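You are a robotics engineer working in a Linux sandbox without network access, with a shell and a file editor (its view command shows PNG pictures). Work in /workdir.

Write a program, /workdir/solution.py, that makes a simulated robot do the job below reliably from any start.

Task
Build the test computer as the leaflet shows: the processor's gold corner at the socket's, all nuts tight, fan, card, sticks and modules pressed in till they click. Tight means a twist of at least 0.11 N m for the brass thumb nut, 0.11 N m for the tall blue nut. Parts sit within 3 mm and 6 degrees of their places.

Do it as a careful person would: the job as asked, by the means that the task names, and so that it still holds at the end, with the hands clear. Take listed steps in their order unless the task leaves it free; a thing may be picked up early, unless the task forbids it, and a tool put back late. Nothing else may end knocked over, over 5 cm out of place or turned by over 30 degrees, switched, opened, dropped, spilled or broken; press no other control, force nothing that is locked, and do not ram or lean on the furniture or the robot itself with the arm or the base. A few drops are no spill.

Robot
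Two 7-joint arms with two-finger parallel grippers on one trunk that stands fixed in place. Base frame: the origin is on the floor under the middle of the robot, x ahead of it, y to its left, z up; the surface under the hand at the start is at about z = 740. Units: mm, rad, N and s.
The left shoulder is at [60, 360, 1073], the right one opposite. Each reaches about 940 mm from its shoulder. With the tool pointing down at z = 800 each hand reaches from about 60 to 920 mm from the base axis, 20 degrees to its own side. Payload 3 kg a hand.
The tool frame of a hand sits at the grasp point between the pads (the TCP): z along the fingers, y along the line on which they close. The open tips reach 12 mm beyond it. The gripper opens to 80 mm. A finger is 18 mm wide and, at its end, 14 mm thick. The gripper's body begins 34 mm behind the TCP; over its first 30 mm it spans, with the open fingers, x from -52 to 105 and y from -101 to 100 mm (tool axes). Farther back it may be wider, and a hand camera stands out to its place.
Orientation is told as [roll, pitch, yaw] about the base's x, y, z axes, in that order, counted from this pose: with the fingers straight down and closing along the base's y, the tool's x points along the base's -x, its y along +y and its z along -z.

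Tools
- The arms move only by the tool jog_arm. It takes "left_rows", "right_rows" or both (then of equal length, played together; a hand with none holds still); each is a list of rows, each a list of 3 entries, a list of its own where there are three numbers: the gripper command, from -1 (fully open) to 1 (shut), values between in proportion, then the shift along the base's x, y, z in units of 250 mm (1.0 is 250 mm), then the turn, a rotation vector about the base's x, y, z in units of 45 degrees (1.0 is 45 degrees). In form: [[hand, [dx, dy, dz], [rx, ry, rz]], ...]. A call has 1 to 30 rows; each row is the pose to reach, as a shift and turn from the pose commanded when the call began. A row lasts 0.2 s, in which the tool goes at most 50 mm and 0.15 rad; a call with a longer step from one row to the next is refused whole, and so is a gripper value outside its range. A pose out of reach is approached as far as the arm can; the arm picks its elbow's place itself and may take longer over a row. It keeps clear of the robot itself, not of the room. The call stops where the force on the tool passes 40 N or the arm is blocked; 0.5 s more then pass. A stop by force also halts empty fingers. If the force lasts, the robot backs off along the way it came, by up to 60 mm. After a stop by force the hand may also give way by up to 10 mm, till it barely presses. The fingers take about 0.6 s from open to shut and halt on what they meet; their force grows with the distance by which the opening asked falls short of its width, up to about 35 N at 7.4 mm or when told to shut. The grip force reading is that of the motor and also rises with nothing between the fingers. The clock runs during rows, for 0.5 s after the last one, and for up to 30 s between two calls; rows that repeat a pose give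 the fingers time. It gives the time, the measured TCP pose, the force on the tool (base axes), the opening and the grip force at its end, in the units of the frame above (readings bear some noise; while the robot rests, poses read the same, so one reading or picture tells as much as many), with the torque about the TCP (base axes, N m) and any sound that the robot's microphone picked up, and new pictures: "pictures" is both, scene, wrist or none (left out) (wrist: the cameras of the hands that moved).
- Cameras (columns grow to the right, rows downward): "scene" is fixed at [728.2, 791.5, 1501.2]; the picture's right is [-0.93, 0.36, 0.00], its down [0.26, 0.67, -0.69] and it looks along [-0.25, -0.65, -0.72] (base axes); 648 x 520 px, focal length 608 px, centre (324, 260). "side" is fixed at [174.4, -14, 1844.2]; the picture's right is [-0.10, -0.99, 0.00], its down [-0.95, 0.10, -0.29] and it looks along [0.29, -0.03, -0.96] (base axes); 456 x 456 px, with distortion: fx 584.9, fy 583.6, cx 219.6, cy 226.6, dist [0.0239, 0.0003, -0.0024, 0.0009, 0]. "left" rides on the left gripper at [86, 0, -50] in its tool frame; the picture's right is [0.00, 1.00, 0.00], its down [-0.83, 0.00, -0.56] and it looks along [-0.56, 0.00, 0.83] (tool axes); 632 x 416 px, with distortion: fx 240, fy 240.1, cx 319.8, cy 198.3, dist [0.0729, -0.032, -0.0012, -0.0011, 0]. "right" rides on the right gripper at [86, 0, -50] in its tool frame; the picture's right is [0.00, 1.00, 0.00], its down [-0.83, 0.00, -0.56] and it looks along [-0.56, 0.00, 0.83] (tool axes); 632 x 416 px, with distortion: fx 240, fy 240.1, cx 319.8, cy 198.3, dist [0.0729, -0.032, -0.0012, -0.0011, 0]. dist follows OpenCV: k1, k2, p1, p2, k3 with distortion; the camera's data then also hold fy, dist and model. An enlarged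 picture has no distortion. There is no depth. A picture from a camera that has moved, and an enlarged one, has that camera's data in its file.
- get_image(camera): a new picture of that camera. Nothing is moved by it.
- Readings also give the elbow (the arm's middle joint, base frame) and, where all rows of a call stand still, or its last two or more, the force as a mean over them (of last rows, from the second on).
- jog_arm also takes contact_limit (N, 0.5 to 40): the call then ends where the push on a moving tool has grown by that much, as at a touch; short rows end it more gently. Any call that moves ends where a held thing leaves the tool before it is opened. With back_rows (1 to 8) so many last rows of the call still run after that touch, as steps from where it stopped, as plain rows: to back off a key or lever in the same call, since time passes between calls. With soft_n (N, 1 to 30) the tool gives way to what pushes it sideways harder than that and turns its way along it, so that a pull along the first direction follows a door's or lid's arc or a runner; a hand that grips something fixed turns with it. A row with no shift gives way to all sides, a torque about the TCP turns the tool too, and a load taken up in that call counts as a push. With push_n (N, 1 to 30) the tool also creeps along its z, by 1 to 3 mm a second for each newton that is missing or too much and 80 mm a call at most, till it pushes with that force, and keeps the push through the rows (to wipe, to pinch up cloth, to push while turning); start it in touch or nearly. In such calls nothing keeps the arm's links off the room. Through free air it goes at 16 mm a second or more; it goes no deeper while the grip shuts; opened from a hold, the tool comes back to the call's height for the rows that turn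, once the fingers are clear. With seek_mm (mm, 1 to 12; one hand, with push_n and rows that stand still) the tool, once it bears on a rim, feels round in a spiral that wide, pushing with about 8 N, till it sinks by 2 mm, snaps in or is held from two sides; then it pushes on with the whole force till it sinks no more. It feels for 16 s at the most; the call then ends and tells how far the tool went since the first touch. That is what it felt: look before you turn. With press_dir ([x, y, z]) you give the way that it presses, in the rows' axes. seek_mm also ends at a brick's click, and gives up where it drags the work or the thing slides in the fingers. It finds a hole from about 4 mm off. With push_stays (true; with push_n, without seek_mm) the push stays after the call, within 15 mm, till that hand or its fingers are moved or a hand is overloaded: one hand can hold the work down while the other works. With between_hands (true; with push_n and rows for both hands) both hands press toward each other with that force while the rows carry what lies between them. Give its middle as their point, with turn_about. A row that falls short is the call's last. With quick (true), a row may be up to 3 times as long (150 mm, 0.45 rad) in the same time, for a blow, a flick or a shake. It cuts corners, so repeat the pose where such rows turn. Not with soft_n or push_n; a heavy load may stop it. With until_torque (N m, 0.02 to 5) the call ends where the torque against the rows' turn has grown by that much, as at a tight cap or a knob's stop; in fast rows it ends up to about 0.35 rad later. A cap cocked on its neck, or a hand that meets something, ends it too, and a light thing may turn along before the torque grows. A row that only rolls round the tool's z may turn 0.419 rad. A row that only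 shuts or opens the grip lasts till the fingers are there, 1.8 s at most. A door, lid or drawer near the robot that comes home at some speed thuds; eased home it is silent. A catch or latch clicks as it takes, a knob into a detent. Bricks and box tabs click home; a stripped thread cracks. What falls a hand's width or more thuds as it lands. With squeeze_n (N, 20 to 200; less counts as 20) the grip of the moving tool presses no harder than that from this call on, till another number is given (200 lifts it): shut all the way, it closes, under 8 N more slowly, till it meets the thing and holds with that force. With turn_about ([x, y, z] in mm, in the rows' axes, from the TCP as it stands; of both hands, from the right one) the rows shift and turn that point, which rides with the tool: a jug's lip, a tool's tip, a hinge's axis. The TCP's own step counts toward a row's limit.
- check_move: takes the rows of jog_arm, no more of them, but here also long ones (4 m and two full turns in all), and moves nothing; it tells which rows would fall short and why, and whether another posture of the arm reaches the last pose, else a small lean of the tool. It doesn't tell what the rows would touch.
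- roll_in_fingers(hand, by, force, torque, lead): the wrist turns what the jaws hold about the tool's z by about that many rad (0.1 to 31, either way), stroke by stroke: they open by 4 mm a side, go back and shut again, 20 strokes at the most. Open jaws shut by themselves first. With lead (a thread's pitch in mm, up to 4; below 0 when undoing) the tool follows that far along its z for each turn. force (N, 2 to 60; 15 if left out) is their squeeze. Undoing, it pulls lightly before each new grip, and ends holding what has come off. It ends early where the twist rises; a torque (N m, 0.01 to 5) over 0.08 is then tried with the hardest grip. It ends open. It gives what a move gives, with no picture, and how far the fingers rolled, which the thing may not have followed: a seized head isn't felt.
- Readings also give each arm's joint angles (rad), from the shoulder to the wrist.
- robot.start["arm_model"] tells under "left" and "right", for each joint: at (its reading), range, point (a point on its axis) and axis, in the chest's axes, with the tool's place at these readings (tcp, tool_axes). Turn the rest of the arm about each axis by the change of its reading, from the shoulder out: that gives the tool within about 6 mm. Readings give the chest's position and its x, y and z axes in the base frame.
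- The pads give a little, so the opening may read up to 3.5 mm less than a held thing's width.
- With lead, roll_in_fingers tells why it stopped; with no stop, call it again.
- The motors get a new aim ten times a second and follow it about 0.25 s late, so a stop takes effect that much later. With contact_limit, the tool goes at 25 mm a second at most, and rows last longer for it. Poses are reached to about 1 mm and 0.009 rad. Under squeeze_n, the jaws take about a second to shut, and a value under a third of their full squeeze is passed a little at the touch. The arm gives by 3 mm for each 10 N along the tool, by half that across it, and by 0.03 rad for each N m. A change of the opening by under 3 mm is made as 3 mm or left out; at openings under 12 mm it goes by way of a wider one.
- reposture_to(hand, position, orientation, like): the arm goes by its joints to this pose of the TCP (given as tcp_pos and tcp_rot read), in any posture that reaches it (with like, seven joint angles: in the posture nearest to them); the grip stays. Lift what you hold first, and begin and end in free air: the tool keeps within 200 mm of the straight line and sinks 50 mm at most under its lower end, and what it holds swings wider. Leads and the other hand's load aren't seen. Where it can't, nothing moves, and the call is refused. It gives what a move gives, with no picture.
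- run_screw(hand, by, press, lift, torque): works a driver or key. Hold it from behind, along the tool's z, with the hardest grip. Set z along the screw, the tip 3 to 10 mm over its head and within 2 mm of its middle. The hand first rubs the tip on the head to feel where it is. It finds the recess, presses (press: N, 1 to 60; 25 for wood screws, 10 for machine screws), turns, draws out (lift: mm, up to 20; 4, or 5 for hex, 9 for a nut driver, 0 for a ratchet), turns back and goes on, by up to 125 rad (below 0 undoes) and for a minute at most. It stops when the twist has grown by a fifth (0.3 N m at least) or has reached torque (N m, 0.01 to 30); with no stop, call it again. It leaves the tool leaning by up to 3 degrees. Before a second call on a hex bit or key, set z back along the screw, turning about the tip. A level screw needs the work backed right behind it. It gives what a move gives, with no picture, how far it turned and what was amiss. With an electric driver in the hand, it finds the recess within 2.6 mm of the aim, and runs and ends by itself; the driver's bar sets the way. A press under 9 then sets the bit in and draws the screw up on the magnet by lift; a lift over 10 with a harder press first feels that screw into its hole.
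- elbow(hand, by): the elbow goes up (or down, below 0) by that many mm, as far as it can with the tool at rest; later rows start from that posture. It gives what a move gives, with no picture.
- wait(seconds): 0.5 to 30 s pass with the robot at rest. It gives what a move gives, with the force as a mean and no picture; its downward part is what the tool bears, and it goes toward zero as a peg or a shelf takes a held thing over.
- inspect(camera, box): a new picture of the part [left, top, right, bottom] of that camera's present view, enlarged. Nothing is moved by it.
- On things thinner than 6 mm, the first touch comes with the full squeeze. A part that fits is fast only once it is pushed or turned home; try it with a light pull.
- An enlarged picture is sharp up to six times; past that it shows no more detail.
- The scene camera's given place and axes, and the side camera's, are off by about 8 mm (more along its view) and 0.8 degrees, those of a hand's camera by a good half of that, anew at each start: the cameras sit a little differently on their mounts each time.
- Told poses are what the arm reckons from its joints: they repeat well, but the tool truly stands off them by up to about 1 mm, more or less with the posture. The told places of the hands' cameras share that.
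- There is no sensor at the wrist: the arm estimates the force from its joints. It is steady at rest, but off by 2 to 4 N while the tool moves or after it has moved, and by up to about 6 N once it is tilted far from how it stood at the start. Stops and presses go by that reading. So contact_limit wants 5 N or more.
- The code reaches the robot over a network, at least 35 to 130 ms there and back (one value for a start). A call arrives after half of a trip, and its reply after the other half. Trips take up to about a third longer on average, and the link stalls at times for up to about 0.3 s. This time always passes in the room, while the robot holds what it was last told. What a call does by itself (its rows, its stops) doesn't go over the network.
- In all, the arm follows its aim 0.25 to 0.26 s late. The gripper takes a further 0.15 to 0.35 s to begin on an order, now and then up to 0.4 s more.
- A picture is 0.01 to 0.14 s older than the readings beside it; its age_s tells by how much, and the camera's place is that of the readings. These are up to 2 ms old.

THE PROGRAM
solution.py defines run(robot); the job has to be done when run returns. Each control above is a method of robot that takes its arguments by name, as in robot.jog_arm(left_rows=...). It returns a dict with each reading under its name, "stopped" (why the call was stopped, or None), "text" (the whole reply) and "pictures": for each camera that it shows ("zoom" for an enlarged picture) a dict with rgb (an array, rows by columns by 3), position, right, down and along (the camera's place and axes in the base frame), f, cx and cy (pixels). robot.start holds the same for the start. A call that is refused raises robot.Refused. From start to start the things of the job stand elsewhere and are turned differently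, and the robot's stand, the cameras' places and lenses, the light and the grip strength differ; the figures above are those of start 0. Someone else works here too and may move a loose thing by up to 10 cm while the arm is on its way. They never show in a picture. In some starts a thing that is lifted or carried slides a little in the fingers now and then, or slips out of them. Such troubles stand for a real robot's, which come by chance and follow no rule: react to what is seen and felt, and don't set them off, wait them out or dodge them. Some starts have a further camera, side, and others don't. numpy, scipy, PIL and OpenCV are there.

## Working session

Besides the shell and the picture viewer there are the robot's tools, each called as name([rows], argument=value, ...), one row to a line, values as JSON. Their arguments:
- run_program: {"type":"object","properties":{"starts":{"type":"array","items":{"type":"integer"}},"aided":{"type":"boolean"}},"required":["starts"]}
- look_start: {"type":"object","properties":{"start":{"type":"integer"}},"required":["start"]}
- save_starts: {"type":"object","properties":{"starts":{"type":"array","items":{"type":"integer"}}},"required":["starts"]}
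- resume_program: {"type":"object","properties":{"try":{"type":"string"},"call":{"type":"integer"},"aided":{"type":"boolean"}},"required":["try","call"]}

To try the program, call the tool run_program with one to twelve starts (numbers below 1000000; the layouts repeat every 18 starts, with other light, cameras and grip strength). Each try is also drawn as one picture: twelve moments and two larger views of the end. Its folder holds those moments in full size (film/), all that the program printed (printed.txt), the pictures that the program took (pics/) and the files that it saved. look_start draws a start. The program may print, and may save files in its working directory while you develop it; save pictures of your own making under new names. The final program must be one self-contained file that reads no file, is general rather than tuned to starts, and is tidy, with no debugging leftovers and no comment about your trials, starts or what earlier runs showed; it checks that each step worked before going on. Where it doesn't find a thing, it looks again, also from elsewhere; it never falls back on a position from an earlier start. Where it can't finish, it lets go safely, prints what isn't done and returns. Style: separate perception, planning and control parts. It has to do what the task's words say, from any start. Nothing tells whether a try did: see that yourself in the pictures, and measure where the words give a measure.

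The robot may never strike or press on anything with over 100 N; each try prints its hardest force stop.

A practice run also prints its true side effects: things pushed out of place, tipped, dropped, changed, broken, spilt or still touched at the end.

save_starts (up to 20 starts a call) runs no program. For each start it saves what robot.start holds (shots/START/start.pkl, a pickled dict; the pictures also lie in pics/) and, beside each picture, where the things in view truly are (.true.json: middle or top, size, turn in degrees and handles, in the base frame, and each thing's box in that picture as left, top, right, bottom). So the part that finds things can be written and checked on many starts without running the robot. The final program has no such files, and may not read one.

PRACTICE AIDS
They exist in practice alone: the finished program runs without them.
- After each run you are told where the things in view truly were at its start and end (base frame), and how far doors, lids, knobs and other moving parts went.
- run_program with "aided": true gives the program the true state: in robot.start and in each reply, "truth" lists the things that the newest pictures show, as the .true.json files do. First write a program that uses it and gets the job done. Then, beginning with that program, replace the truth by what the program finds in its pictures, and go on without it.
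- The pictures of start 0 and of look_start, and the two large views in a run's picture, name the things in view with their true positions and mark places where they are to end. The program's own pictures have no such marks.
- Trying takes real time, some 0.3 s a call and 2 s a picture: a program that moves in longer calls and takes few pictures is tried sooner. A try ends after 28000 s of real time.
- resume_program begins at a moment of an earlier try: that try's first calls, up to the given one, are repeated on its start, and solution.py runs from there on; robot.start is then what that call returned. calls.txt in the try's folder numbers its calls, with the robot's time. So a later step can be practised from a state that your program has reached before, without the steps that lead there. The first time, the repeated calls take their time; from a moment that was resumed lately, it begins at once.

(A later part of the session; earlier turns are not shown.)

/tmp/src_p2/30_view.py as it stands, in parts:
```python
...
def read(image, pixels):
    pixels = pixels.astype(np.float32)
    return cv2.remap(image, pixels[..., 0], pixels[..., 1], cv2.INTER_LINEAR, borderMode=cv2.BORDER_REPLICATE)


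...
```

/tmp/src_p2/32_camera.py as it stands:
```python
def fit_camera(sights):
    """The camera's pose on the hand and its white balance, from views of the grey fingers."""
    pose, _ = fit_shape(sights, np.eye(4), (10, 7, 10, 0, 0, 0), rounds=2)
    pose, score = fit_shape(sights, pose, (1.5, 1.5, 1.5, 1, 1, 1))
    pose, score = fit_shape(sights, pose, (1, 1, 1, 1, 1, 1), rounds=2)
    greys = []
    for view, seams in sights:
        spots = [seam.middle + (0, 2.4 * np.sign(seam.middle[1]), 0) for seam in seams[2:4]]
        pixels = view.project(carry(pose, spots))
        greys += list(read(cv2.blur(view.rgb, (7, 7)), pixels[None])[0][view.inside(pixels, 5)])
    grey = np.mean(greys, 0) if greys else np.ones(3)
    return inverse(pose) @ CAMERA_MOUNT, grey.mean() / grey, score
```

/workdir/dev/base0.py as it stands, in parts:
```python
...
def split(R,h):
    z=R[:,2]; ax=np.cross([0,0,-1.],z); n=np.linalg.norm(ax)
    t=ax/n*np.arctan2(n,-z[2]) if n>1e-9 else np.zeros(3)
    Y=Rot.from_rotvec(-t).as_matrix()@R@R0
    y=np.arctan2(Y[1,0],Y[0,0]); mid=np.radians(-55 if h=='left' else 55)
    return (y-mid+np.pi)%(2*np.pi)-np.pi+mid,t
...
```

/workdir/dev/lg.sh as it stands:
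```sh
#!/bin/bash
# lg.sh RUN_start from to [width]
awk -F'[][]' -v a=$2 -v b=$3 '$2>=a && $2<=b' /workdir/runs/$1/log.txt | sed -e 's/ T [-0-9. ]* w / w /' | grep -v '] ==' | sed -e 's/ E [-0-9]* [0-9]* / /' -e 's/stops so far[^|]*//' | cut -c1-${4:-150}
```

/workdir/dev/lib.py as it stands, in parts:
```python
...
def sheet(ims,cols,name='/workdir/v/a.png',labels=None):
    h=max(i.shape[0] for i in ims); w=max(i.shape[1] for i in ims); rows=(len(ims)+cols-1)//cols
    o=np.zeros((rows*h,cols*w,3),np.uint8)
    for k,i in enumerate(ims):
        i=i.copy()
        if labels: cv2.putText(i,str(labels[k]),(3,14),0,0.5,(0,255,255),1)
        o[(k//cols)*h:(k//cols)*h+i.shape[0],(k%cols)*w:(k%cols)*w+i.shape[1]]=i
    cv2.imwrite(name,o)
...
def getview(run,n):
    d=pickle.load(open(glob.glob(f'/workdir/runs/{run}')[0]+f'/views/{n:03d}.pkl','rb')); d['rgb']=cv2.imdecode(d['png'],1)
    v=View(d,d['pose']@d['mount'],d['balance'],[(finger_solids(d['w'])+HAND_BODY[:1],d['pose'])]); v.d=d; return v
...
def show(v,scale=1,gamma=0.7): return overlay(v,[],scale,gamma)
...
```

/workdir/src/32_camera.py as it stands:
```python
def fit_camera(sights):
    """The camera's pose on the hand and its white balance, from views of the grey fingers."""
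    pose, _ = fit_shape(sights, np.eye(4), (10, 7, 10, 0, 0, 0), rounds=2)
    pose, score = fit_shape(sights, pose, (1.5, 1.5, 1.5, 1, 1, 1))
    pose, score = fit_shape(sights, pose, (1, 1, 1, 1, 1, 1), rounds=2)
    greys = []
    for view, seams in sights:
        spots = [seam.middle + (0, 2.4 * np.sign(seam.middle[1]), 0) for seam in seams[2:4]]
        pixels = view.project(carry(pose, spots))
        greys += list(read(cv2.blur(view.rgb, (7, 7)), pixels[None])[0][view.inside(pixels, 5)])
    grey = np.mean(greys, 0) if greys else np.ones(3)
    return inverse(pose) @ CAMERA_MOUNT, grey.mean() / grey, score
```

```bash
cd /workdir; for d in runs/02[0-58]_*; do n=$(grep -c "TRANSFER" $d/log.txt 2>/dev/null); echo "$(basename $d) T$n $(grep -E 'TRANSFER|left the tool|\] slid' $d/log.txt | awk '/TRANSFER/{k=$3} /left the tool/{printf "OUT:%s ",k} /slid/{printf "%s:%s ",k,$3}')"; done
```

```text
020_start72 T17 
020_start73 T13 
021_start73 T0 
022_start72 T15 OUT:mainboard 
022_start73 T23 
022_start76 T11 
022_start77 T12 
022_start78 T24 
023_start0 T0 
024_start90 T20 
024_start91 T22 OUT:fan OUT:purple 
024_start92 T20 
024_start93 T25 
024_start94 T14 OUT:brass OUT:brass 
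024_start95 T11 OUT:brass 
024_start96 T10 
024_start97 T10 OUT:brass 
025_start100 T4 
025_start101 T22 mainboard:5.8 mainboard:5.1 purple:4.5 
025_start102 T24 OUT:mainboard mainboard:3.7 mainboard:1.8 brass:2.4 OUT:heat memory:4.7 purple:4.7 yellow:3.0 
025_start103 T24 mainboard:5.7 purple:6.4 
025_start104 T25 mainboard:7.9 red:5.8 purple:6.0 
025_start105 T23 mainboard:9.3 mainboard:23.6 mainboard:3.3 OUT:brass fan:8.9 memory:9.7 memory:11.5 purple:3.4 
025_start106 T23 purple:4.7 
025_start107 T19 mainboard:27.4 mainboard:3.0 red:5.0 
025_start98 T4 OUT:spacer 
025_start99 T24 mainboard:6.0 mainboard:2.1 mainboard:4.3 
028_start144 T22 mainboard:8.5 spacer:1.5 mainboard:2.3 brass:1.4 purple:6.5 
028_start145 T21 mainboard:1.9 mainboard:11.8 mainboard:1.6 memory:2.7 memory:4.2 
028_start146 T21 mainboard:4.0 brass:3.0 yellow:3.7 
028_start147 T23 brass:0.8 memory:9.8 memory:9.5 yellow:8.3 yellow:8.5 
028_start148 T20 mainboard:6.4 purple:4.2 purple:1.4 
028_start149 T22 mainboard:9.0 yellow:7.3 yellow:7.3 
028_start150 T21 mainboard:1.2 brass:1.3 blue:0.6 fan:3.8 yellow:7.7 yellow:6.8 
028_start151 T12 mainboard:5.9 mainboard:3.1 OUT:processor OUT:processor 
028_start152 T24 mainboard:3.9 mainboard:3.4 red:3.9 yellow:8.7 yellow:8.4 
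028_start154 T24 mainboard:5.0 mainboard:2.0 brass:1.0 memory:4.8 red:1.6 
028_start159 T23 spacer:4.0 mainboard:1.9 mainboard:1.7 yellow:8.0 yellow:8.3 
028_start161 T26 spacer:0.6 spacer:1.1 OUT:mainboard mainboard:1.9 OUT:heat red:4.5 red:5.5 red:6.4 purple:5.4 OUT:yellow yellow:6.9 
```

```bash
cd /workdir; dev/lg.sh 028_start147 770 800 150; cat src/30_view.py | head -130
```

```text
[770] seated v207 purple module 0.82 [-0.3 0.1 -0.6 0. 0. 0.6]
[770] TRANSFER yellow module right 7.0 (458,-477,754 y41 p6) -> (505,-64,827 y-180 p-0) PLACE HANDOVER [-7.5 0. 6.8]
[771] r  16r g76  > 457.6 -475.6 818.6 | -0.1 6.2 41.0 | F 0 1 -0 w 76.6 
[773] again v208 yellow module True 0.64 d [1.3 0.1 0. ] [ 0. 0. -0.]
[774] r  3r g60  > 459.1 -476.3 779.3 | -0.1 6.2 41.0 | F 0 -0 0 w 60.7 
[775] r  8r g60 contact=10 > 458.3 -476.3 754.5 | -0.1 6.2 41.0 | F 1 1 -0 w 60.7 
[776] r  3r g0  > 458.3 -476.3 754.5 | -0.1 6.2 41.0 | F 1 1 -0 w 51.1 
[778] sight v209 yellow module 0.73 [-0. -0.1 -0.6 -0.2 1. -0. ]
[779] r  4r g0  > 458.7 -476.7 770.3 | -0.1 6.2 41.0 | F 1 0 -1 w 51.1 
[780] r  13r g0  > 460.6 -270.4 1028.4 | 0.0 -42.0 90.2 | F 3 2 -1 w 51.1 
[781] l  15r g69  > 459.7 269.2 1045.7 | 0.0 -41.8 -89.8 | F 0 -2 2 w 69.2 
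[783] sight v210 yellow module 0.71 [-5.8 -0.2 5. 0.1 -2.8 0.2]
[783] slid 8.3
[784] l  15r g69  > 620.0 480.6 1039.9 | -0.2 0.2 0.2 | F -0 0 -0 w 69.2 
[785] r  13r g0  > 454.3 -479.4 789.3 | 0.2 8.8 41.4 | F 0 0 0 w 51.1 
[787] sight v211 yellow module 0.65 [ 5.6 0. -5.5 -0.1 2.9 -0.1]
[787] slid 8.5
[788] r  3r g0  > 458.7 -476.7 764.5 | 0.2 6.3 41.4 | F 0 0 -0 w 51.1 
[789] r  5r g0 contact=6 > 458.8 -476.7 754.4 | 0.2 6.3 41.4 | F -0 0 1 w 51.1 | row 5: TOUCH
[789] height yellow module 0.1 xy [ 0.2 -0.1]
[789] height yellow module 0.1 xy [ 0.2 -0.1]
[790] r  3r g60  > 458.8 -476.7 754.4 | 0.2 6.3 41.4 | F -0 1 2 w 59.9 
[791] r  6r g60  > 458.2 -476.6 819.5 | 0.2 6.3 41.4 | F 0 1 -1 w 59.9 
[793] again v212 yellow module True 0.67 d [-0.2 -0.2 0. ] [ 0. -0. -0.]
[793] TROUBLE the yellow module has slid too far to be handed over
[794] r  5r g60 contact=15 > 458.4 -476.9 864.5 | 0.1 6.2 41.4 | F 0 0 -2 w 59.9 
[794] TRANSFER yellow module right 18.4 (458,-477,754 y41 p2) -> (505,-64,827 y-0 p0) PLACE HANDOVER [-7.5 0. 6.3]
[795] r  2r g76  > 458.2 -476.7 819.6 | 0.1 2.2 41.0 | F 1 0 -0 w 75.8 
[797] again v213 yellow module True 0.66 d [0.3 0.4 0. ] [-0. -0. 0.1]
[798] r  3r g60  > 459.0 -476.5 780.1 | 0.1 2.2 41.0 | F 0 1 1 w 59.9 
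[799] r  8r g60 contact=10 > 458.7 -476.1 754.1 | 0.1 2.2 41.5 | F 1 1 1 w 59.9 
[800] r  3r g0  > 458.7 -476.1 754.1 | 0.1 2.2 41.5 | F 1 1 0 w 51.1 
# ---------------------------------------------------------------------------
# Perception: pictures and the fitting of shapes to their edges
# ---------------------------------------------------------------------------

# Hue, its tolerance and the least saturation of each colour that things have.
HUES = {'teal': (184, 16, 0.22), 'orange': (22, 11, 0.45), 'gold': (59, 26, 0.48),
        'red': (1, 10, 0.4), 'blue': (219, 16, 0.3), 'purple': (270, 24, 0.24),
        'green': (128, 34, 0.25), 'tan': (38, 12, 0.2)}


def ramp(values, start, end):
    return np.clip((values - start) / (end - start), 0, 1)


class View:
    """A picture without distortion, taken from a known place."""

    def __init__(self, picture, camera, balance=(1.0, 1.0, 1.0), blockers=()):
        self.rgb = picture['rgb'].astype(np.float32) * np.float32(balance)
        self.focal = picture['f']
        self.centre = np.array([picture['cx'], picture['cy']]) - 0.5
        self.camera = camera
        self.eye = camera[:3, 3]
        self.blockers = list(blockers)
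        self._tints = {}

    def behind(self, blockers):
        """The same view with more things in its way."""
        other = copy.copy(self)
        other.blockers = self.blockers + list(blockers)
        return other

    def project(self, points):
        local = (np.asarray(points, float) - self.eye) @ self.camera[:3, :3]
        depth = np.maximum(local[..., 2:], 1.0)
        return local[..., :2] / depth * self.focal + self.centre

    def inside(self, pixels, border=0.0):
        size = np.array(self.rgb.shape[1::-1]) - 1
        return np.all((pixels >= border) & (pixels <= size - border), -1)

    def on_level(self, pixels, height):
        """Where the rays of these pixels meet a level plane."""
        flat = (np.asarray(pixels, float) - self.centre) / self.focal
        rays = np.concatenate([flat, np.ones_like(flat[..., :1])], -1) @ self.camera[:3, :3].T
        return self.eye + rays * (height - self.eye[2]) / np.minimum(rays[..., 2:], -1e-3)

    def hidden(self, points, margin=0.5):
        """Which points lie behind the things that stand in this view's way."""
        covered = np.zeros(len(points), bool)
        for solids, pose in self.blockers:
            back = inverse(pose)
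            eye, local = carry(back, self.eye), carry(back, points)
            ways = unit(local - eye)
            for solid in solids:
                toward = solid.middle - eye
                near = (ways @ toward) ** 2 > toward @ toward - (solid.radius + 2 * margin) ** 2
                if near.any() and not solid.flat and solid.distance(eye) > margin:
                    covered[near] |= solid.hides(eye, local[near], margin)
        return covered

    def tint(self, name):
        """How well each pixel has the named colour, from 0 to 1."""
        if name not in self._tints:
            if 'hsv' not in self._tints:
                self._tints['hsv'] = cv2.split(cv2.cvtColor(cv2.GaussianBlur(self.rgb, (0, 0), 0.7),
                                                            cv2.COLOR_RGB2HSV))
            hue, saturation, value = self._tints['hsv']
            if name in HUES:
                middle, tolerance, least = HUES[name]
                fit = (ramp(np.abs(wrap(hue - middle)), tolerance + 4, tolerance - 4)
                       * ramp(saturation, least - 0.07, least + 0.07) * ramp(value, 14, 30))
            elif name == 'dark':
                fit = ramp(value, 130, 20) * (1 - self.tint('teal') * ramp(value, 30, 55))
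            elif name == 'light':
                fit = ramp(value, 40, 190) * ramp(saturation, 0.45, 0.2)
            else:
                fit = ramp(saturation * value / (value + 20), 0.27, 0.13)
            self._tints[name] = fit.astype(np.float32)
        return self._tints[name]


def read(image, pixels):
    pixels = pixels.astype(np.float32)
    return cv2.remap(image, pixels[..., 0], pixels[..., 1], cv2.INTER_LINEAR, borderMode=cv2.BORDER_REPLICATE)


def edge_points(solids, pose, view, most=500):
    """Points on a shape's visible edges: place, outward way in the picture, tint and solid.

    An edge with the shape's own colour on both sides is left out.
    """
    eye = carry(inverse(pose), view.eye)
    shown = [(index, solid, *solid.edges_from(eye)) for index, solid in enumerate(solids) if solid.show != 'none']
    starts, ends, outline = (np.concatenate([entry[k] for entry in shown]) for k in (2, 3, 4))
    owner = np.concatenate([np.full(len(entry[2]), entry[0]) for entry in shown])
    first, last = view.project(carry(pose, starts)), view.project(carry(pose, ends))
    reach = np.r_[0, np.cumsum(np.minimum(np.linalg.norm(last - first, axis=1), 800))]
    step = max(2.5, reach[-1] / (1.6 * most))
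    marks = np.arange(step / 2, reach[-1], step)
    edge = np.searchsorted(reach, marks) - 1
    share = (marks - reach[edge]) / (reach[edge + 1] - reach[edge])
    points = starts[edge] + (ends - starts)[edge] * share[:, None]
    world = carry(pose, points)
    pixels = view.project(world)
    keep = view.inside(pixels, 3) & ~view.hidden(world)
    for solid in solids:
        if not solid.flat:
            keep &= ~solid.hides(eye, points, -0.04)
    edge, points, pixels = edge[keep], points[keep], pixels[keep]
    normals = unit((last - first)[edge] @ [[0, 1], [-1, 0]])
    middles = view.project(carry(pose, [solid.middle for solid in solids]))[owner[edge]]
    normals *= np.where(np.sum(normals * (pixels - middles), 1) < 0, -1, 1)[:, None]
    tints = np.array([solid.tint or '' for solid in solids])[owner[edge]]
    tints = np.where(outline[edge], tints, '')
    beside = points + 0.6 * normals @ (pose[:3, :3].T @ view.camera[:3, :2]).T
    keep = np.ones(len(points), bool)
    for solid in solids:
        own = tints == solid.tint
        if own.any() and not solid.flat:
            keep[own] &= ~solid.hides(eye, 2 * beside[own] - eye, 0.0)
    return points[keep], normals[keep], tints[keep], owner[edge][keep]


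class Evidence:
    """The picture's edge strength along the normals of a shape's edge points."""

    def __init__(self, solids, pose, view, reach, most):
        self.view = view
        self.points, self.normals, tints, self.owner = edge_points(solids, pose, view, most)
```

```bash
cd /workdir && sed -n 130,240p src/30_view.py; cat src/50_hand.py; cat > dev/s1.py <<'E'
exec(open('/workdir/dev/lib.py').read())
items=[a.split(':') for a in sys.argv[2:]]
ims=[];lab=[]
for r,n in items:
    v=getview(r,int(n)); ims.append(cv2.resize(show(v),None,fx=0.66,fy=0.66,interpolation=cv2.INTER_AREA)); lab.append(f'{r[-3:]} v{n}')
sheet(ims,int(sys.argv[1]),labels=lab)
E
python3 dev/s1.py 3 028_start147:209 028_start147:210 028_start147:211
```

```text
        self.points, self.normals, tints, self.owner = edge_points(solids, pose, view, most)
        self.pixels = view.project(carry(pose, self.points))
        self.scale = view.focal / max(length(carry(pose, self.points.mean(0)) - view.eye), 1.0) if len(tints) else 1.0
        self.step = max(0.75, reach * self.scale / 22)
        self.offsets = np.arange(-24, 25) * self.step
        self.strength = np.zeros((len(tints), len(self.offsets)), np.float32)
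        if not len(tints):
            return
        lines = self.pixels[:, None] + self.normals[:, None] * self.offsets[:, None]
        across = self.normals[:, None, ::-1] * [1, -1] * 1.2 * self.step
        image = cv2.GaussianBlur(view.rgb, (0, 0), 0.75 * self.step + 0.2)
        colours = (read(image, lines) + read(image, lines + across) + read(image, lines - across)) / 3
        self.slope = np.linalg.norm(np.gradient(colours, axis=1), axis=2) * view.inside(lines)
        contrast = self.slope / np.sqrt(colours.mean(2) + 15)
        self.strength = contrast ** 2 / (contrast ** 2 + 0.45 ** 2)
        gap = self.normals[:, None] * max(2.5, 1.5 * self.step)
        for name in set(tints) - {''}:
            own = tints == name
            change = read(view.tint(name), (lines - gap)[own]) - read(view.tint(name), (lines + gap)[own])
            self.strength[own] *= ramp(change, -0.02, 0.3)
        self.strength[tints == ''] *= 0.6
        self.best = np.where(tints == '', 0.6, 1.0)

    def moved(self, pose):
        """How far each point has gone along its normal at this pose, in pixels."""
        return np.sum((self.view.project(carry(pose, self.points)) - self.pixels) * self.normals, 1)

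    def rates(self, pose, basis):
        """Pixels of travel along the normals for each unit of each free motion."""
        here = self.moved(pose)
        return np.stack([(self.moved(nudged(pose, way * 0.01)) - here) / 0.01 for way in basis], 1)

    def nearest(self, pose, width):
        """For each point the way to the likeliest edge near it, and that edge's strength."""
        slope, rows = self.slope, np.arange(len(self.points))
        peak = np.zeros_like(slope, bool)
        peak[:, 1:-1] = (slope[:, 1:-1] >= slope[:, :-2]) & (slope[:, 1:-1] > slope[:, 2:])
        away = self.offsets - self.moved(pose)[:, None]
        merit = peak * self.strength * slope ** 0.3 * np.exp(-0.5 * (away / width) ** 2)
        index = np.clip(merit.argmax(1), 1, len(self.offsets) - 2)
        before, at, after = (slope[rows, index + k] for k in (-1, 0, 1))
        fine = np.clip(0.5 * (before - after) / np.minimum(before - 2 * at + after, -1e-6), -0.5, 0.5)
        return away[rows, index] + fine * self.step, self.strength[rows, index] * peak[rows, index]


def nudged(pose, motion):
    """The pose after a small shift and turn in its own axes."""
    return pose @ shift(*motion[:3]) @ turn(*motion[3:])


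def search_pose(proofs, pose, basis):
    """The mix of free motions that brings most edge points onto edges."""
    random = np.random.default_rng(1)
    rates = np.vstack([proof.rates(pose, basis) / proof.step for proof in proofs]).astype(np.float32)
    strength = np.vstack([proof.strength for proof in proofs])
    rows = np.arange(len(rates)) * strength.shape[1]
    seeds = np.zeros((1, len(basis)))
    for spread, blur, count in ((0.55, 1.6, 1500), (0.16, 1.1, 700), (0.05, 0.7, 400)):
        table = cv2.GaussianBlur(strength, (9, 1), blur)
        table[:, [0, -1]] = 0
        trials = seeds[random.integers(len(seeds), size=count)] + random.normal(0, spread, (count, len(basis)))
        trials = np.vstack([seeds, trials]).astype(np.float32)
        columns = np.clip(trials @ rates.T + 24.5, 0, 48).astype(np.int32)
        scores = table.ravel()[columns + rows].mean(1) - 0.004 * np.sum(trials ** 2, 1)
        seeds = trials[np.argsort(-scores)[:8]]
    return nudged(pose, seeds[0] @ basis)


def settle_pose(proofs, pose, basis, widths):
    """Robust least squares onto the nearest edges; also gives the share of edges that were met."""
    rates = np.vstack([proof.rates(pose, basis) / proof.step for proof in proofs])
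    total = np.zeros(len(basis))
    for width in widths:
        found = [proof.nearest(pose, width * proof.step) for proof in proofs]
        error = np.concatenate([way / proof.step for (way, _), proof in zip(found, proofs)])
        strength = np.concatenate([merit for _, merit in found])
        weight = strength / (1 + (error / width) ** 2) ** 2
        stiffness = rates.T @ (rates * weight[:, None]) + 25 * np.eye(len(basis))
        change = np.linalg.solve(stiffness, rates.T @ (weight * error) - 25 * total)
        total += change
        pose = nudged(pose, change @ basis)
    met = strength * np.exp(-0.5 * (error / 2.0) ** 2)
    return pose, float(met.sum() / sum(proof.best.sum() for proof in proofs))


def fit_shape(sights, pose, doubt, rounds=3, most=500):
    """Fit a shape to pictures, from a guess.

    sights pairs each view with the solids that it shows; doubt gives how far the guess may be
    off along and about the shape's own axes (0 holds it). Gives the pose and a score up to 1.
    """
    basis = np.diag(np.array(doubt, float))[np.array(doubt) > 0]
    size = max(length(solid.middle) + solid.radius for solid in sights[0][1] if solid.show != 'none')
    reach = 1.2 * max(doubt[:3]) + np.radians(max(doubt[3:])) * size * 0.8
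    score = 0.0
    for stage in range(rounds):
        shrink = 0.3 ** stage
        proofs = [Evidence(solids, pose, view, reach * shrink, most) for view, solids in sights]
        proofs = [proof for proof in proofs if len(proof.points) > 5]
        if not proofs:
            return pose, 0.0
        if stage == 0 or (stage == 1 and max(proof.step for proof in proofs) > 0.9):
            pose = search_pose(proofs, pose, basis * shrink)
        pose, score = settle_pose(proofs, pose, basis, (2.0, 1.5, 1.2, 1.0, 1.0))
    return pose, score


# ---------------------------------------------------------------------------
# Control: one hand and its camera
# ---------------------------------------------------------------------------

# How far the arm gives under a downward push, in mm for each N, and the share of that by which it skids outward.
GIVE, SKID = 0.5, 0.18


class Link:
    """The connection to the robot, with its newest readings and a count of the clicks it has heard."""

    def __init__(self, robot):
        self.robot = robot
        self.readings = dict(robot.start)
        self.clicks = 0

    def call(self, control, **arguments):
        try:
            reply = getattr(self.robot, control)(**arguments)
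        except self.robot.Refused as refusal:
            raise Trouble(f'{control} was refused: {refusal}') from refusal
        self.readings.update(reply)
        self.clicks += any('heard' in line and ('snap' in line or 'click' in line) for line in reply['text'].split('\n'))
        return reply


class Hand:
    """Moves one hand, works its fingers and takes its pictures."""

    def __init__(self, link, side):
        self.link, self.side = link, side
        self.arm = Arm(link.robot.start, side)
        self.opening = OPEN
        self.aim = self.pose
        self.swaying = False
        self.mount = CAMERA_MOUNT
        self.balance = np.ones(3)
        self.lens = link.robot.start['pictures'].get(side) or link.call('get_image', camera=side)['pictures'][side]

    def reading(self, name):
        return np.array(self.link.readings[f'{self.side}_{name}'], float)

    @property
    def pose(self):
        pose = shift(*self.reading('tcp_pos'))
        pose[:3, :3] = Rotation.from_euler('xyz', self.reading('tcp_rot')).as_matrix()
        return pose @ DOWNWARD

    @property
    def position(self):
        return self.reading('tcp_pos')

    @property
    def width(self):
        return float(self.reading('grip_width'))

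    @property
    def joints(self):
        return self.reading('joint angles')

    def jog(self, poses, openings=None, trim=0.0, **options):
        """Pass through these poses in one call, and keep track of what the arm now aims at.

        trim is the share of the miss at the end that later moves make up for.
        """
        openings = openings or [self.opening] * len(poses)
        self.opening, self.swaying = openings[-1], True
        rows = [[float(1 - opening / 40), ((pose[:3, 3] - self.aim[:3, 3]) / 250).tolist(),
                 (turn_between(self.aim, pose) / 45).tolist()] for pose, opening in zip(poses, openings)]
        reply = self.link.call('jog_arm', **{f'{self.side}_rows': rows}, pictures='none', **options)
        wanted, miss = poses[-1], self.position - poses[-1][:3, 3]
        yielded = reply['stopped'] or {'push_n', 'soft_n'} & set(options)
        if yielded or (trim and length(miss) > 3):
            self.aim = self.pose
        else:
            self.aim = placed(turn(*trim * turn_between(wanted, self.pose)) @ wanted, wanted[:3, 3] + trim * miss)
        return reply

    def go(self, *targets, step=40.0, **options):
        """Move straight from one target to the next; gives the last reply."""
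        stops = [self.aim, *targets]
        poses = [pose for start, end in zip(stops, stops[1:]) for pose in self.arm.way(start, end, step)]
        while True:
            reply = self.jog(poses[:28], trim=0.25, **options)
            if reply['stopped'] or len(poses) <= 28:
                return reply
            poses = self.arm.way(self.aim, poses[28], step) + poses[29:]

    def push_way(self, force):
        """The way to aim a push that is to act straight down."""
        return unit(-UP - SKID * (force > 15) * unit((self.position - self.arm.points[0]) * (1, 1, 0)))

    def seek(self, force):
        """Feel round for a hole under what the hand holds, and push it in."""
        self.jog([self.aim] * 2, push_n=force, seek_mm=3, press_dir=self.push_way(force).tolist())

    def press(self, force):
        """Bear down on what the tool touches, and ease off again."""
        start, way = self.aim, self.push_way(force)
        if not self.jog([start] * 8, push_n=force, press_dir=way.tolist())['stopped']:
            depth = start[2, 3] - self.position[2] + GIVE * self.reading('ft_force')[2]
            self.aim = shift(*depth * way) @ start
        self.go(*[shift(z=6) @ start] * 2, step=8)
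        self.aim = self.pose

    def take_posture(self, pose, joints):
        """Go to a pose by the joints, if the robot finds a way; else the arm stays as it is."""
        angles = Rotation.from_matrix((pose @ DOWNWARD)[:3, :3]).as_euler('xyz')
        with contextlib.suppress(Trouble):
            self.link.call('reposture_to', hand=self.side, position=pose[:3, 3].tolist(), orientation=angles.tolist(),
                           like=np.asarray(joints).tolist())
            self.aim, self.swaying = self.pose, True

    def set_fingers(self, opening, **options):
        self.opening = float(np.clip(opening, 0, OPEN))
        return self.jog([self.aim] * 3, **options)

    def settle(self):
        if self.swaying:
            self.link.call('wait', seconds=0.6)
            self.swaying = False

    def snap(self, points=None):
        """A picture enlarged about these points, or else the camera's whole view."""
        self.settle()
        rows, columns = self.lens['rgb'].shape[:2]
        frame = np.array([0, 0, columns, rows])
        if points is not None:
            pixels = View(self.lens, self.pose @ self.mount).project(points)
            low, high = np.clip(pixels.min(0), 0, frame[2:]), np.clip(pixels.max(0), 0, frame[2:])
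            half = frame[2:] / 2 * np.clip(((high - low) / frame[2:]).max(), 1 / 6, 1)
            middle = np.clip((low + high) / 2, half, frame[2:] - half)
            frame = np.r_[middle - half, middle + half]
        reply = self.link.call('inspect', camera=self.side, box=[int(round(value)) for value in frame])
        return reply['pictures']['zoom']

    def view(self, points=None, load=None):
        """A view in the base frame; load is what the hand holds, as solids and their pose in the tool."""
        self.settle()
        blockers = [(finger_solids(self.width) + HAND_BODY[:1], self.pose)]
        if load:
            blockers.append((load[0], self.pose @ load[1]))
        return View(self.snap(points), self.pose @ self.mount, self.balance, blockers)

    def calibrate(self):
        """Find where the camera sits on the hand, from pictures of the fingers."""
        sights = []
        for opening, sides in ((14, (0,)), (OPEN, (-1, 1))):
            self.set_fingers(opening)
            self.settle()
            for side in sides:
                middle = np.array([0, side * (self.width / 2 + 10), -4])
                picture = self.snap(carry(self.pose, middle + [(0, -42, 0), (0, 42, 0)]))
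                sights.append((View(picture, CAMERA_MOUNT), finger_seams(self.width)))
        self.mount, self.balance, score = fit_camera(sights)
        return score
```

View /workdir/v/a.png

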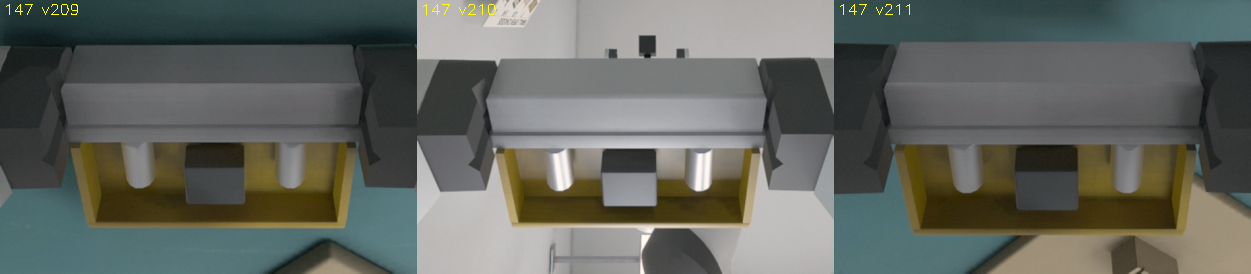

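```bash
cd /workdir && sed -n '/^class Solid/,/^def moved/p' src/10_geom.py; cat src/20_robot.py | sed -n 4,42p
```

```text
class Solid:
    """A convex prism. Without height it is a mark on a surface.

    tint names its colour; show tells which edges a camera may rely on:
    'all', 'outline', 'top' or 'none'.
    """

    def __init__(self, outline, low, high, tint=None, show='all', at=None):
        outline = np.array(outline, float)
        at = np.eye(4) if at is None else at
        ahead = np.roll(outline, -1, 0)
        if np.sum(outline[:, 0] * ahead[:, 1] - outline[:, 1] * ahead[:, 0]) < 0:
            outline = outline[::-1]
        count = len(outline)
        along = unit(np.roll(outline, -1, 0) - outline)
        normals = np.vstack([np.c_[along[:, 1], -along[:, 0], np.zeros(count)], UP, -UP])
        top = carry(at, np.c_[outline, np.full(count, high)])
        bottom = carry(at, np.c_[outline, np.full(count, low)])
        self.tint, self.show, self.flat = tint, show, high <= low
        self.corners = np.vstack([top, bottom])
        self.middle = self.corners.mean(0)
        self.radius = np.linalg.norm(self.corners - self.middle, axis=1).max()
        self.normals = normals @ at[:3, :3].T
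        self.levels = np.sum(self.normals * np.vstack([top, top[0], bottom[0]]), 1)
        side = np.arange(count)
        self.starts = np.vstack([top, bottom, bottom])
        self.ends = np.vstack([np.roll(top, -1, 0), np.roll(bottom, -1, 0), top])
        self.faces = np.c_[np.r_[side, side, side],
                           np.r_[np.full(count, count), np.full(count, count + 1), np.roll(side, 1)]]
        self.group = np.repeat([0, 1, 2], count)
        self.smooth = (self.group == 2) & (count > 12)

    def moved(self, pose):
        other = copy.copy(self)
        other.corners, other.middle, other.starts, other.ends = (
            carry(pose, points) for points in (self.corners, self.middle, self.starts, self.ends))
        other.normals = self.normals @ pose[:3, :3].T
        other.levels = self.levels + other.normals @ pose[:3, 3]
        return other

    def untinted(self):
        other = copy.copy(self)
        other.tint = None
        return other

    def distance(self, points):
        """A lower bound of each point's distance, negative inside."""
        return (points @ self.normals.T - self.levels).max(-1)

    def skin(self, gap=3.0):
        """Points on the edges, and more sparsely all over the faces."""
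        points = [np.linspace(start, end, int(length(end - start) / gap) + 2)
                  for start, end in zip(self.starts, self.ends)]
        top, bottom = np.split(self.corners, 2)
        reach = np.arange(-self.radius, self.radius, 2.5 * gap)
        across = unit(top[1] - top[0])
        grid = np.array(list(itertools.product(reach, reach))) @ [across, np.cross(self.normals[-2], across)]
        grid = grid[self.distance(self.middle + grid) < 0]
        rim = np.vstack(points[:len(top)]) - top.mean(0)
        points += [ring.mean(0) + grid for ring in (top, bottom)]
        points += [middle + rim[::2] for middle in
                   np.linspace(top.mean(0), bottom.mean(0), int(length(top[0] - bottom[0]) / (2.5 * gap)) + 2)]
        points = np.vstack(points)
        return points[np.unique(np.round(points / (0.6 * gap)), axis=0, return_index=True)[1]]

    def hides(self, eye, points, margin):
        """Which points the solid, grown by margin, hides from the eye."""
        room = self.levels + margin - self.normals @ eye
        rate = (points - eye) @ self.normals.T
        with np.errstate(divide='ignore', invalid='ignore'):
            crossing = room / rate
        enter = np.where(rate < 0, crossing, 0.0).max(1)
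        leave = np.where(rate >= 0, crossing, 1.0).min(1)
        return enter < np.minimum(leave, 1.0)

    def edges_from(self, eye):
        """The edges to be seen from the eye: starts, ends and which are on the outline."""
        facing = self.normals @ eye > self.levels
        first, second = facing[self.faces].T
        if self.flat:
            keep = (self.group == 0) & second
            return self.starts[keep], self.ends[keep], np.ones(keep.sum(), bool)
        outline = first != second
        keep = {'all': outline | (first & second & ~self.smooth), 'outline': outline,
                'top': (self.group == 0) & second}[self.show]
        return self.starts[keep], self.ends[keep], outline[keep]


def moved(solids, pose):

TABLE = 740.0
OPEN = 80.0
FINGER_TIP = 12.0
CAMERA_MOUNT = shift(86, 0, -50) @ turn(y=-34.25) @ turn(z=90)
# Outlines in (y, z) become prisms along x in this frame.
ALONG_X = np.array([[0, 0, 1, 0], [1, 0, 0, 0], [0, 1, 0, 0], [0, 0, 0, 1.0]])
# Outlines in (z, x) become prisms along y in this frame.
ALONG_Y = np.array([[0, 1, 0, 0], [0, 0, 1, 0], [1, 0, 0, 0], [0, 0, 0, 1.0]])

# Crisp edges of one finger, with y counted outward from its pad's face.
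FINGER_SEAMS = [((7, 1.5, 11), (7, 12.5, 11)), ((9, 9.42, -4.6), (9, 9.42, 6.4)),
                ((9, 14.32, -4.6), (9, 14.32, 6.4)), ((-9, 0.7, -5.54), (-9, 7, -5.54)),
                ((8, 8.02, -6.19), (-8, 8.02, -6.19)), ((9.04, 15.64, -6.15), (9.93, 21.72, -16.65)),
                ((-8.83, 7.97, -6.15), (-9.9, 15.19, -18.65)), ((-9, 0.12, -5.1), (-9, 0.12, 0.4))]
SHANK_OUTLINE = [(8, -6), (15.6, -6), (27, -25), (27, -35), (14, -35)]
PALM_OUTLINE = [(-93, -34), (93, -34), (101, -44), (104, -108), (-104, -108), (-101, -44)]
HAND_BODY = [Solid(PALM_OUTLINE, -19.5, 19.5, at=ALONG_X), box((-53, -20), (-18, 18), (-90, -44)),
             box((70, 109), (-17, 17), (-82, -47)), box((20, 75), (-8, 8), (-100, -68)),
             box((-26, 26), (-70, 70), (-100, -60)), rod(0, 0, 110, (-210, -105))]


def finger_seams(width):
    return [Seam(*[(x, side * (y + width / 2), z) for x, y, z in seam]) for seam in FINGER_SEAMS for side in (-1, 1)]


def finger_solids(width):
    solids = []
    for side in (-1, 1):
        solids.append(box((-9, 9), (side * width / 2, side * (width / 2 + 14.3)), (-6, FINGER_TIP)))
        solids.append(Solid([(side * (y + width / 2), z) for y, z in SHANK_OUTLINE], -10.5, 10.5, at=ALONG_X))
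    return solids


def tool_pose(position, yaw=0.0, pitch=0.0):
    """The tool pointing down, turned by yaw; a pitch brings its camera's view nearer to straight down."""
    return shift(*position) @ turn(z=yaw) @ turn(y=pitch) @ DOWNWARD
```

```bash
cd /workdir && sed -n '/^def moved/,$p' src/10_geom.py; sed -n 1,75p src/10_geom.py | grep -E "^def |^UP|^DOWN"; cat src/32_camera.py | sed -n 4,14p; cat src/00_head.py
```

```text
def moved(solids, pose):
    return [solid.moved(pose) for solid in solids]


def box(xs, ys, zs, tint=None, show='all', at=None):
    outline = [(xs[0], ys[0]), (xs[1], ys[0]), (xs[1], ys[1]), (xs[0], ys[1])]
    return Solid(outline, zs[0], zs[1], tint, show, at)


def block(x, y, long, wide, zs, tint=None, show='all'):
    return box((x - long / 2, x + long / 2), (y - wide / 2, y + wide / 2), zs, tint, show)


def rod(x, y, diameter, zs, tint=None, show='all', at=None):
    angles = np.linspace(0, 2 * np.pi, 32, endpoint=False)
    outline = np.c_[np.cos(angles), np.sin(angles)] * diameter / 2 * 1.003 + (x, y)
    return Solid(outline, zs[0], zs[1], tint, show, at)


class Seam:
    """A lone straight edge that a camera may rely on."""

    flat, show, tint = True, 'all', None

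    def __init__(self, start, end):
        self.starts, self.ends = np.array([start], float), np.array([end], float)
        self.middle = (self.starts[0] + self.ends[0]) / 2
        self.radius = length(self.ends[0] - self.middle)

    def edges_from(self, eye):
        return self.starts, self.ends, np.array([False])


UP = np.array([0.0, 0.0, 1.0])
DOWNWARD = np.diag([-1.0, 1.0, -1.0, 1.0])
def shift(x=0.0, y=0.0, z=0.0):
def turn(x=0.0, y=0.0, z=0.0):
def inverse(pose):
def carry(pose, points):
def placed(pose, position):
def at_height(pose, height):
def turn_between(start, end):
def leading(entries):
def length(vector):
def unit(vectors):
def wrap(angle, period=360.0):
def heading(vector):
def angle_between(first, second):
def aligning(start, end):
    pose, score = fit_shape(sights, pose, (1.5, 1.5, 1.5, 1, 1, 1))
    pose, score = fit_shape(sights, pose, (1, 1, 1, 1, 1, 1), rounds=2)
    greys = []
    for view, seams in sights:
        spots = [seam.middle + (0, 2.4 * np.sign(seam.middle[1]), 0) for seam in seams[2:4]]
        pixels = view.project(carry(pose, spots))
        greys += list(read(cv2.blur(view.rgb, (7, 7)), pixels[None])[0][view.inside(pixels, 5)])
    grey = np.mean(greys, 0) if greys else np.ones(3)
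    return inverse(pose) @ CAMERA_MOUNT, grey.mean() / grey, score


"""Builds the test computer of the leaflet with two arms and their hand cameras.

The file has these parts, each using only the ones before it:
geometry, the shapes of things, perception, planning, control and the job's steps.
Lengths are in mm and angles in degrees unless a name says otherwise.
"""
import contextlib
import copy
import functools
import itertools
from collections import namedtuple

import cv2
import numpy as np
from scipy.spatial.transform import Rotation


class Trouble(Exception):
    """A step did not work and cannot be mended where it was noticed."""


class Misfit(Trouble):
    """A part was brought to its place but does not go home there."""

    def __init__(self, thing, fault):
        super().__init__(f'the {thing.kind.name} {fault}')
        self.thing = thing


class BuildMoved(Trouble):
    """The frame, with all that is on it, is not where it was last seen."""
```

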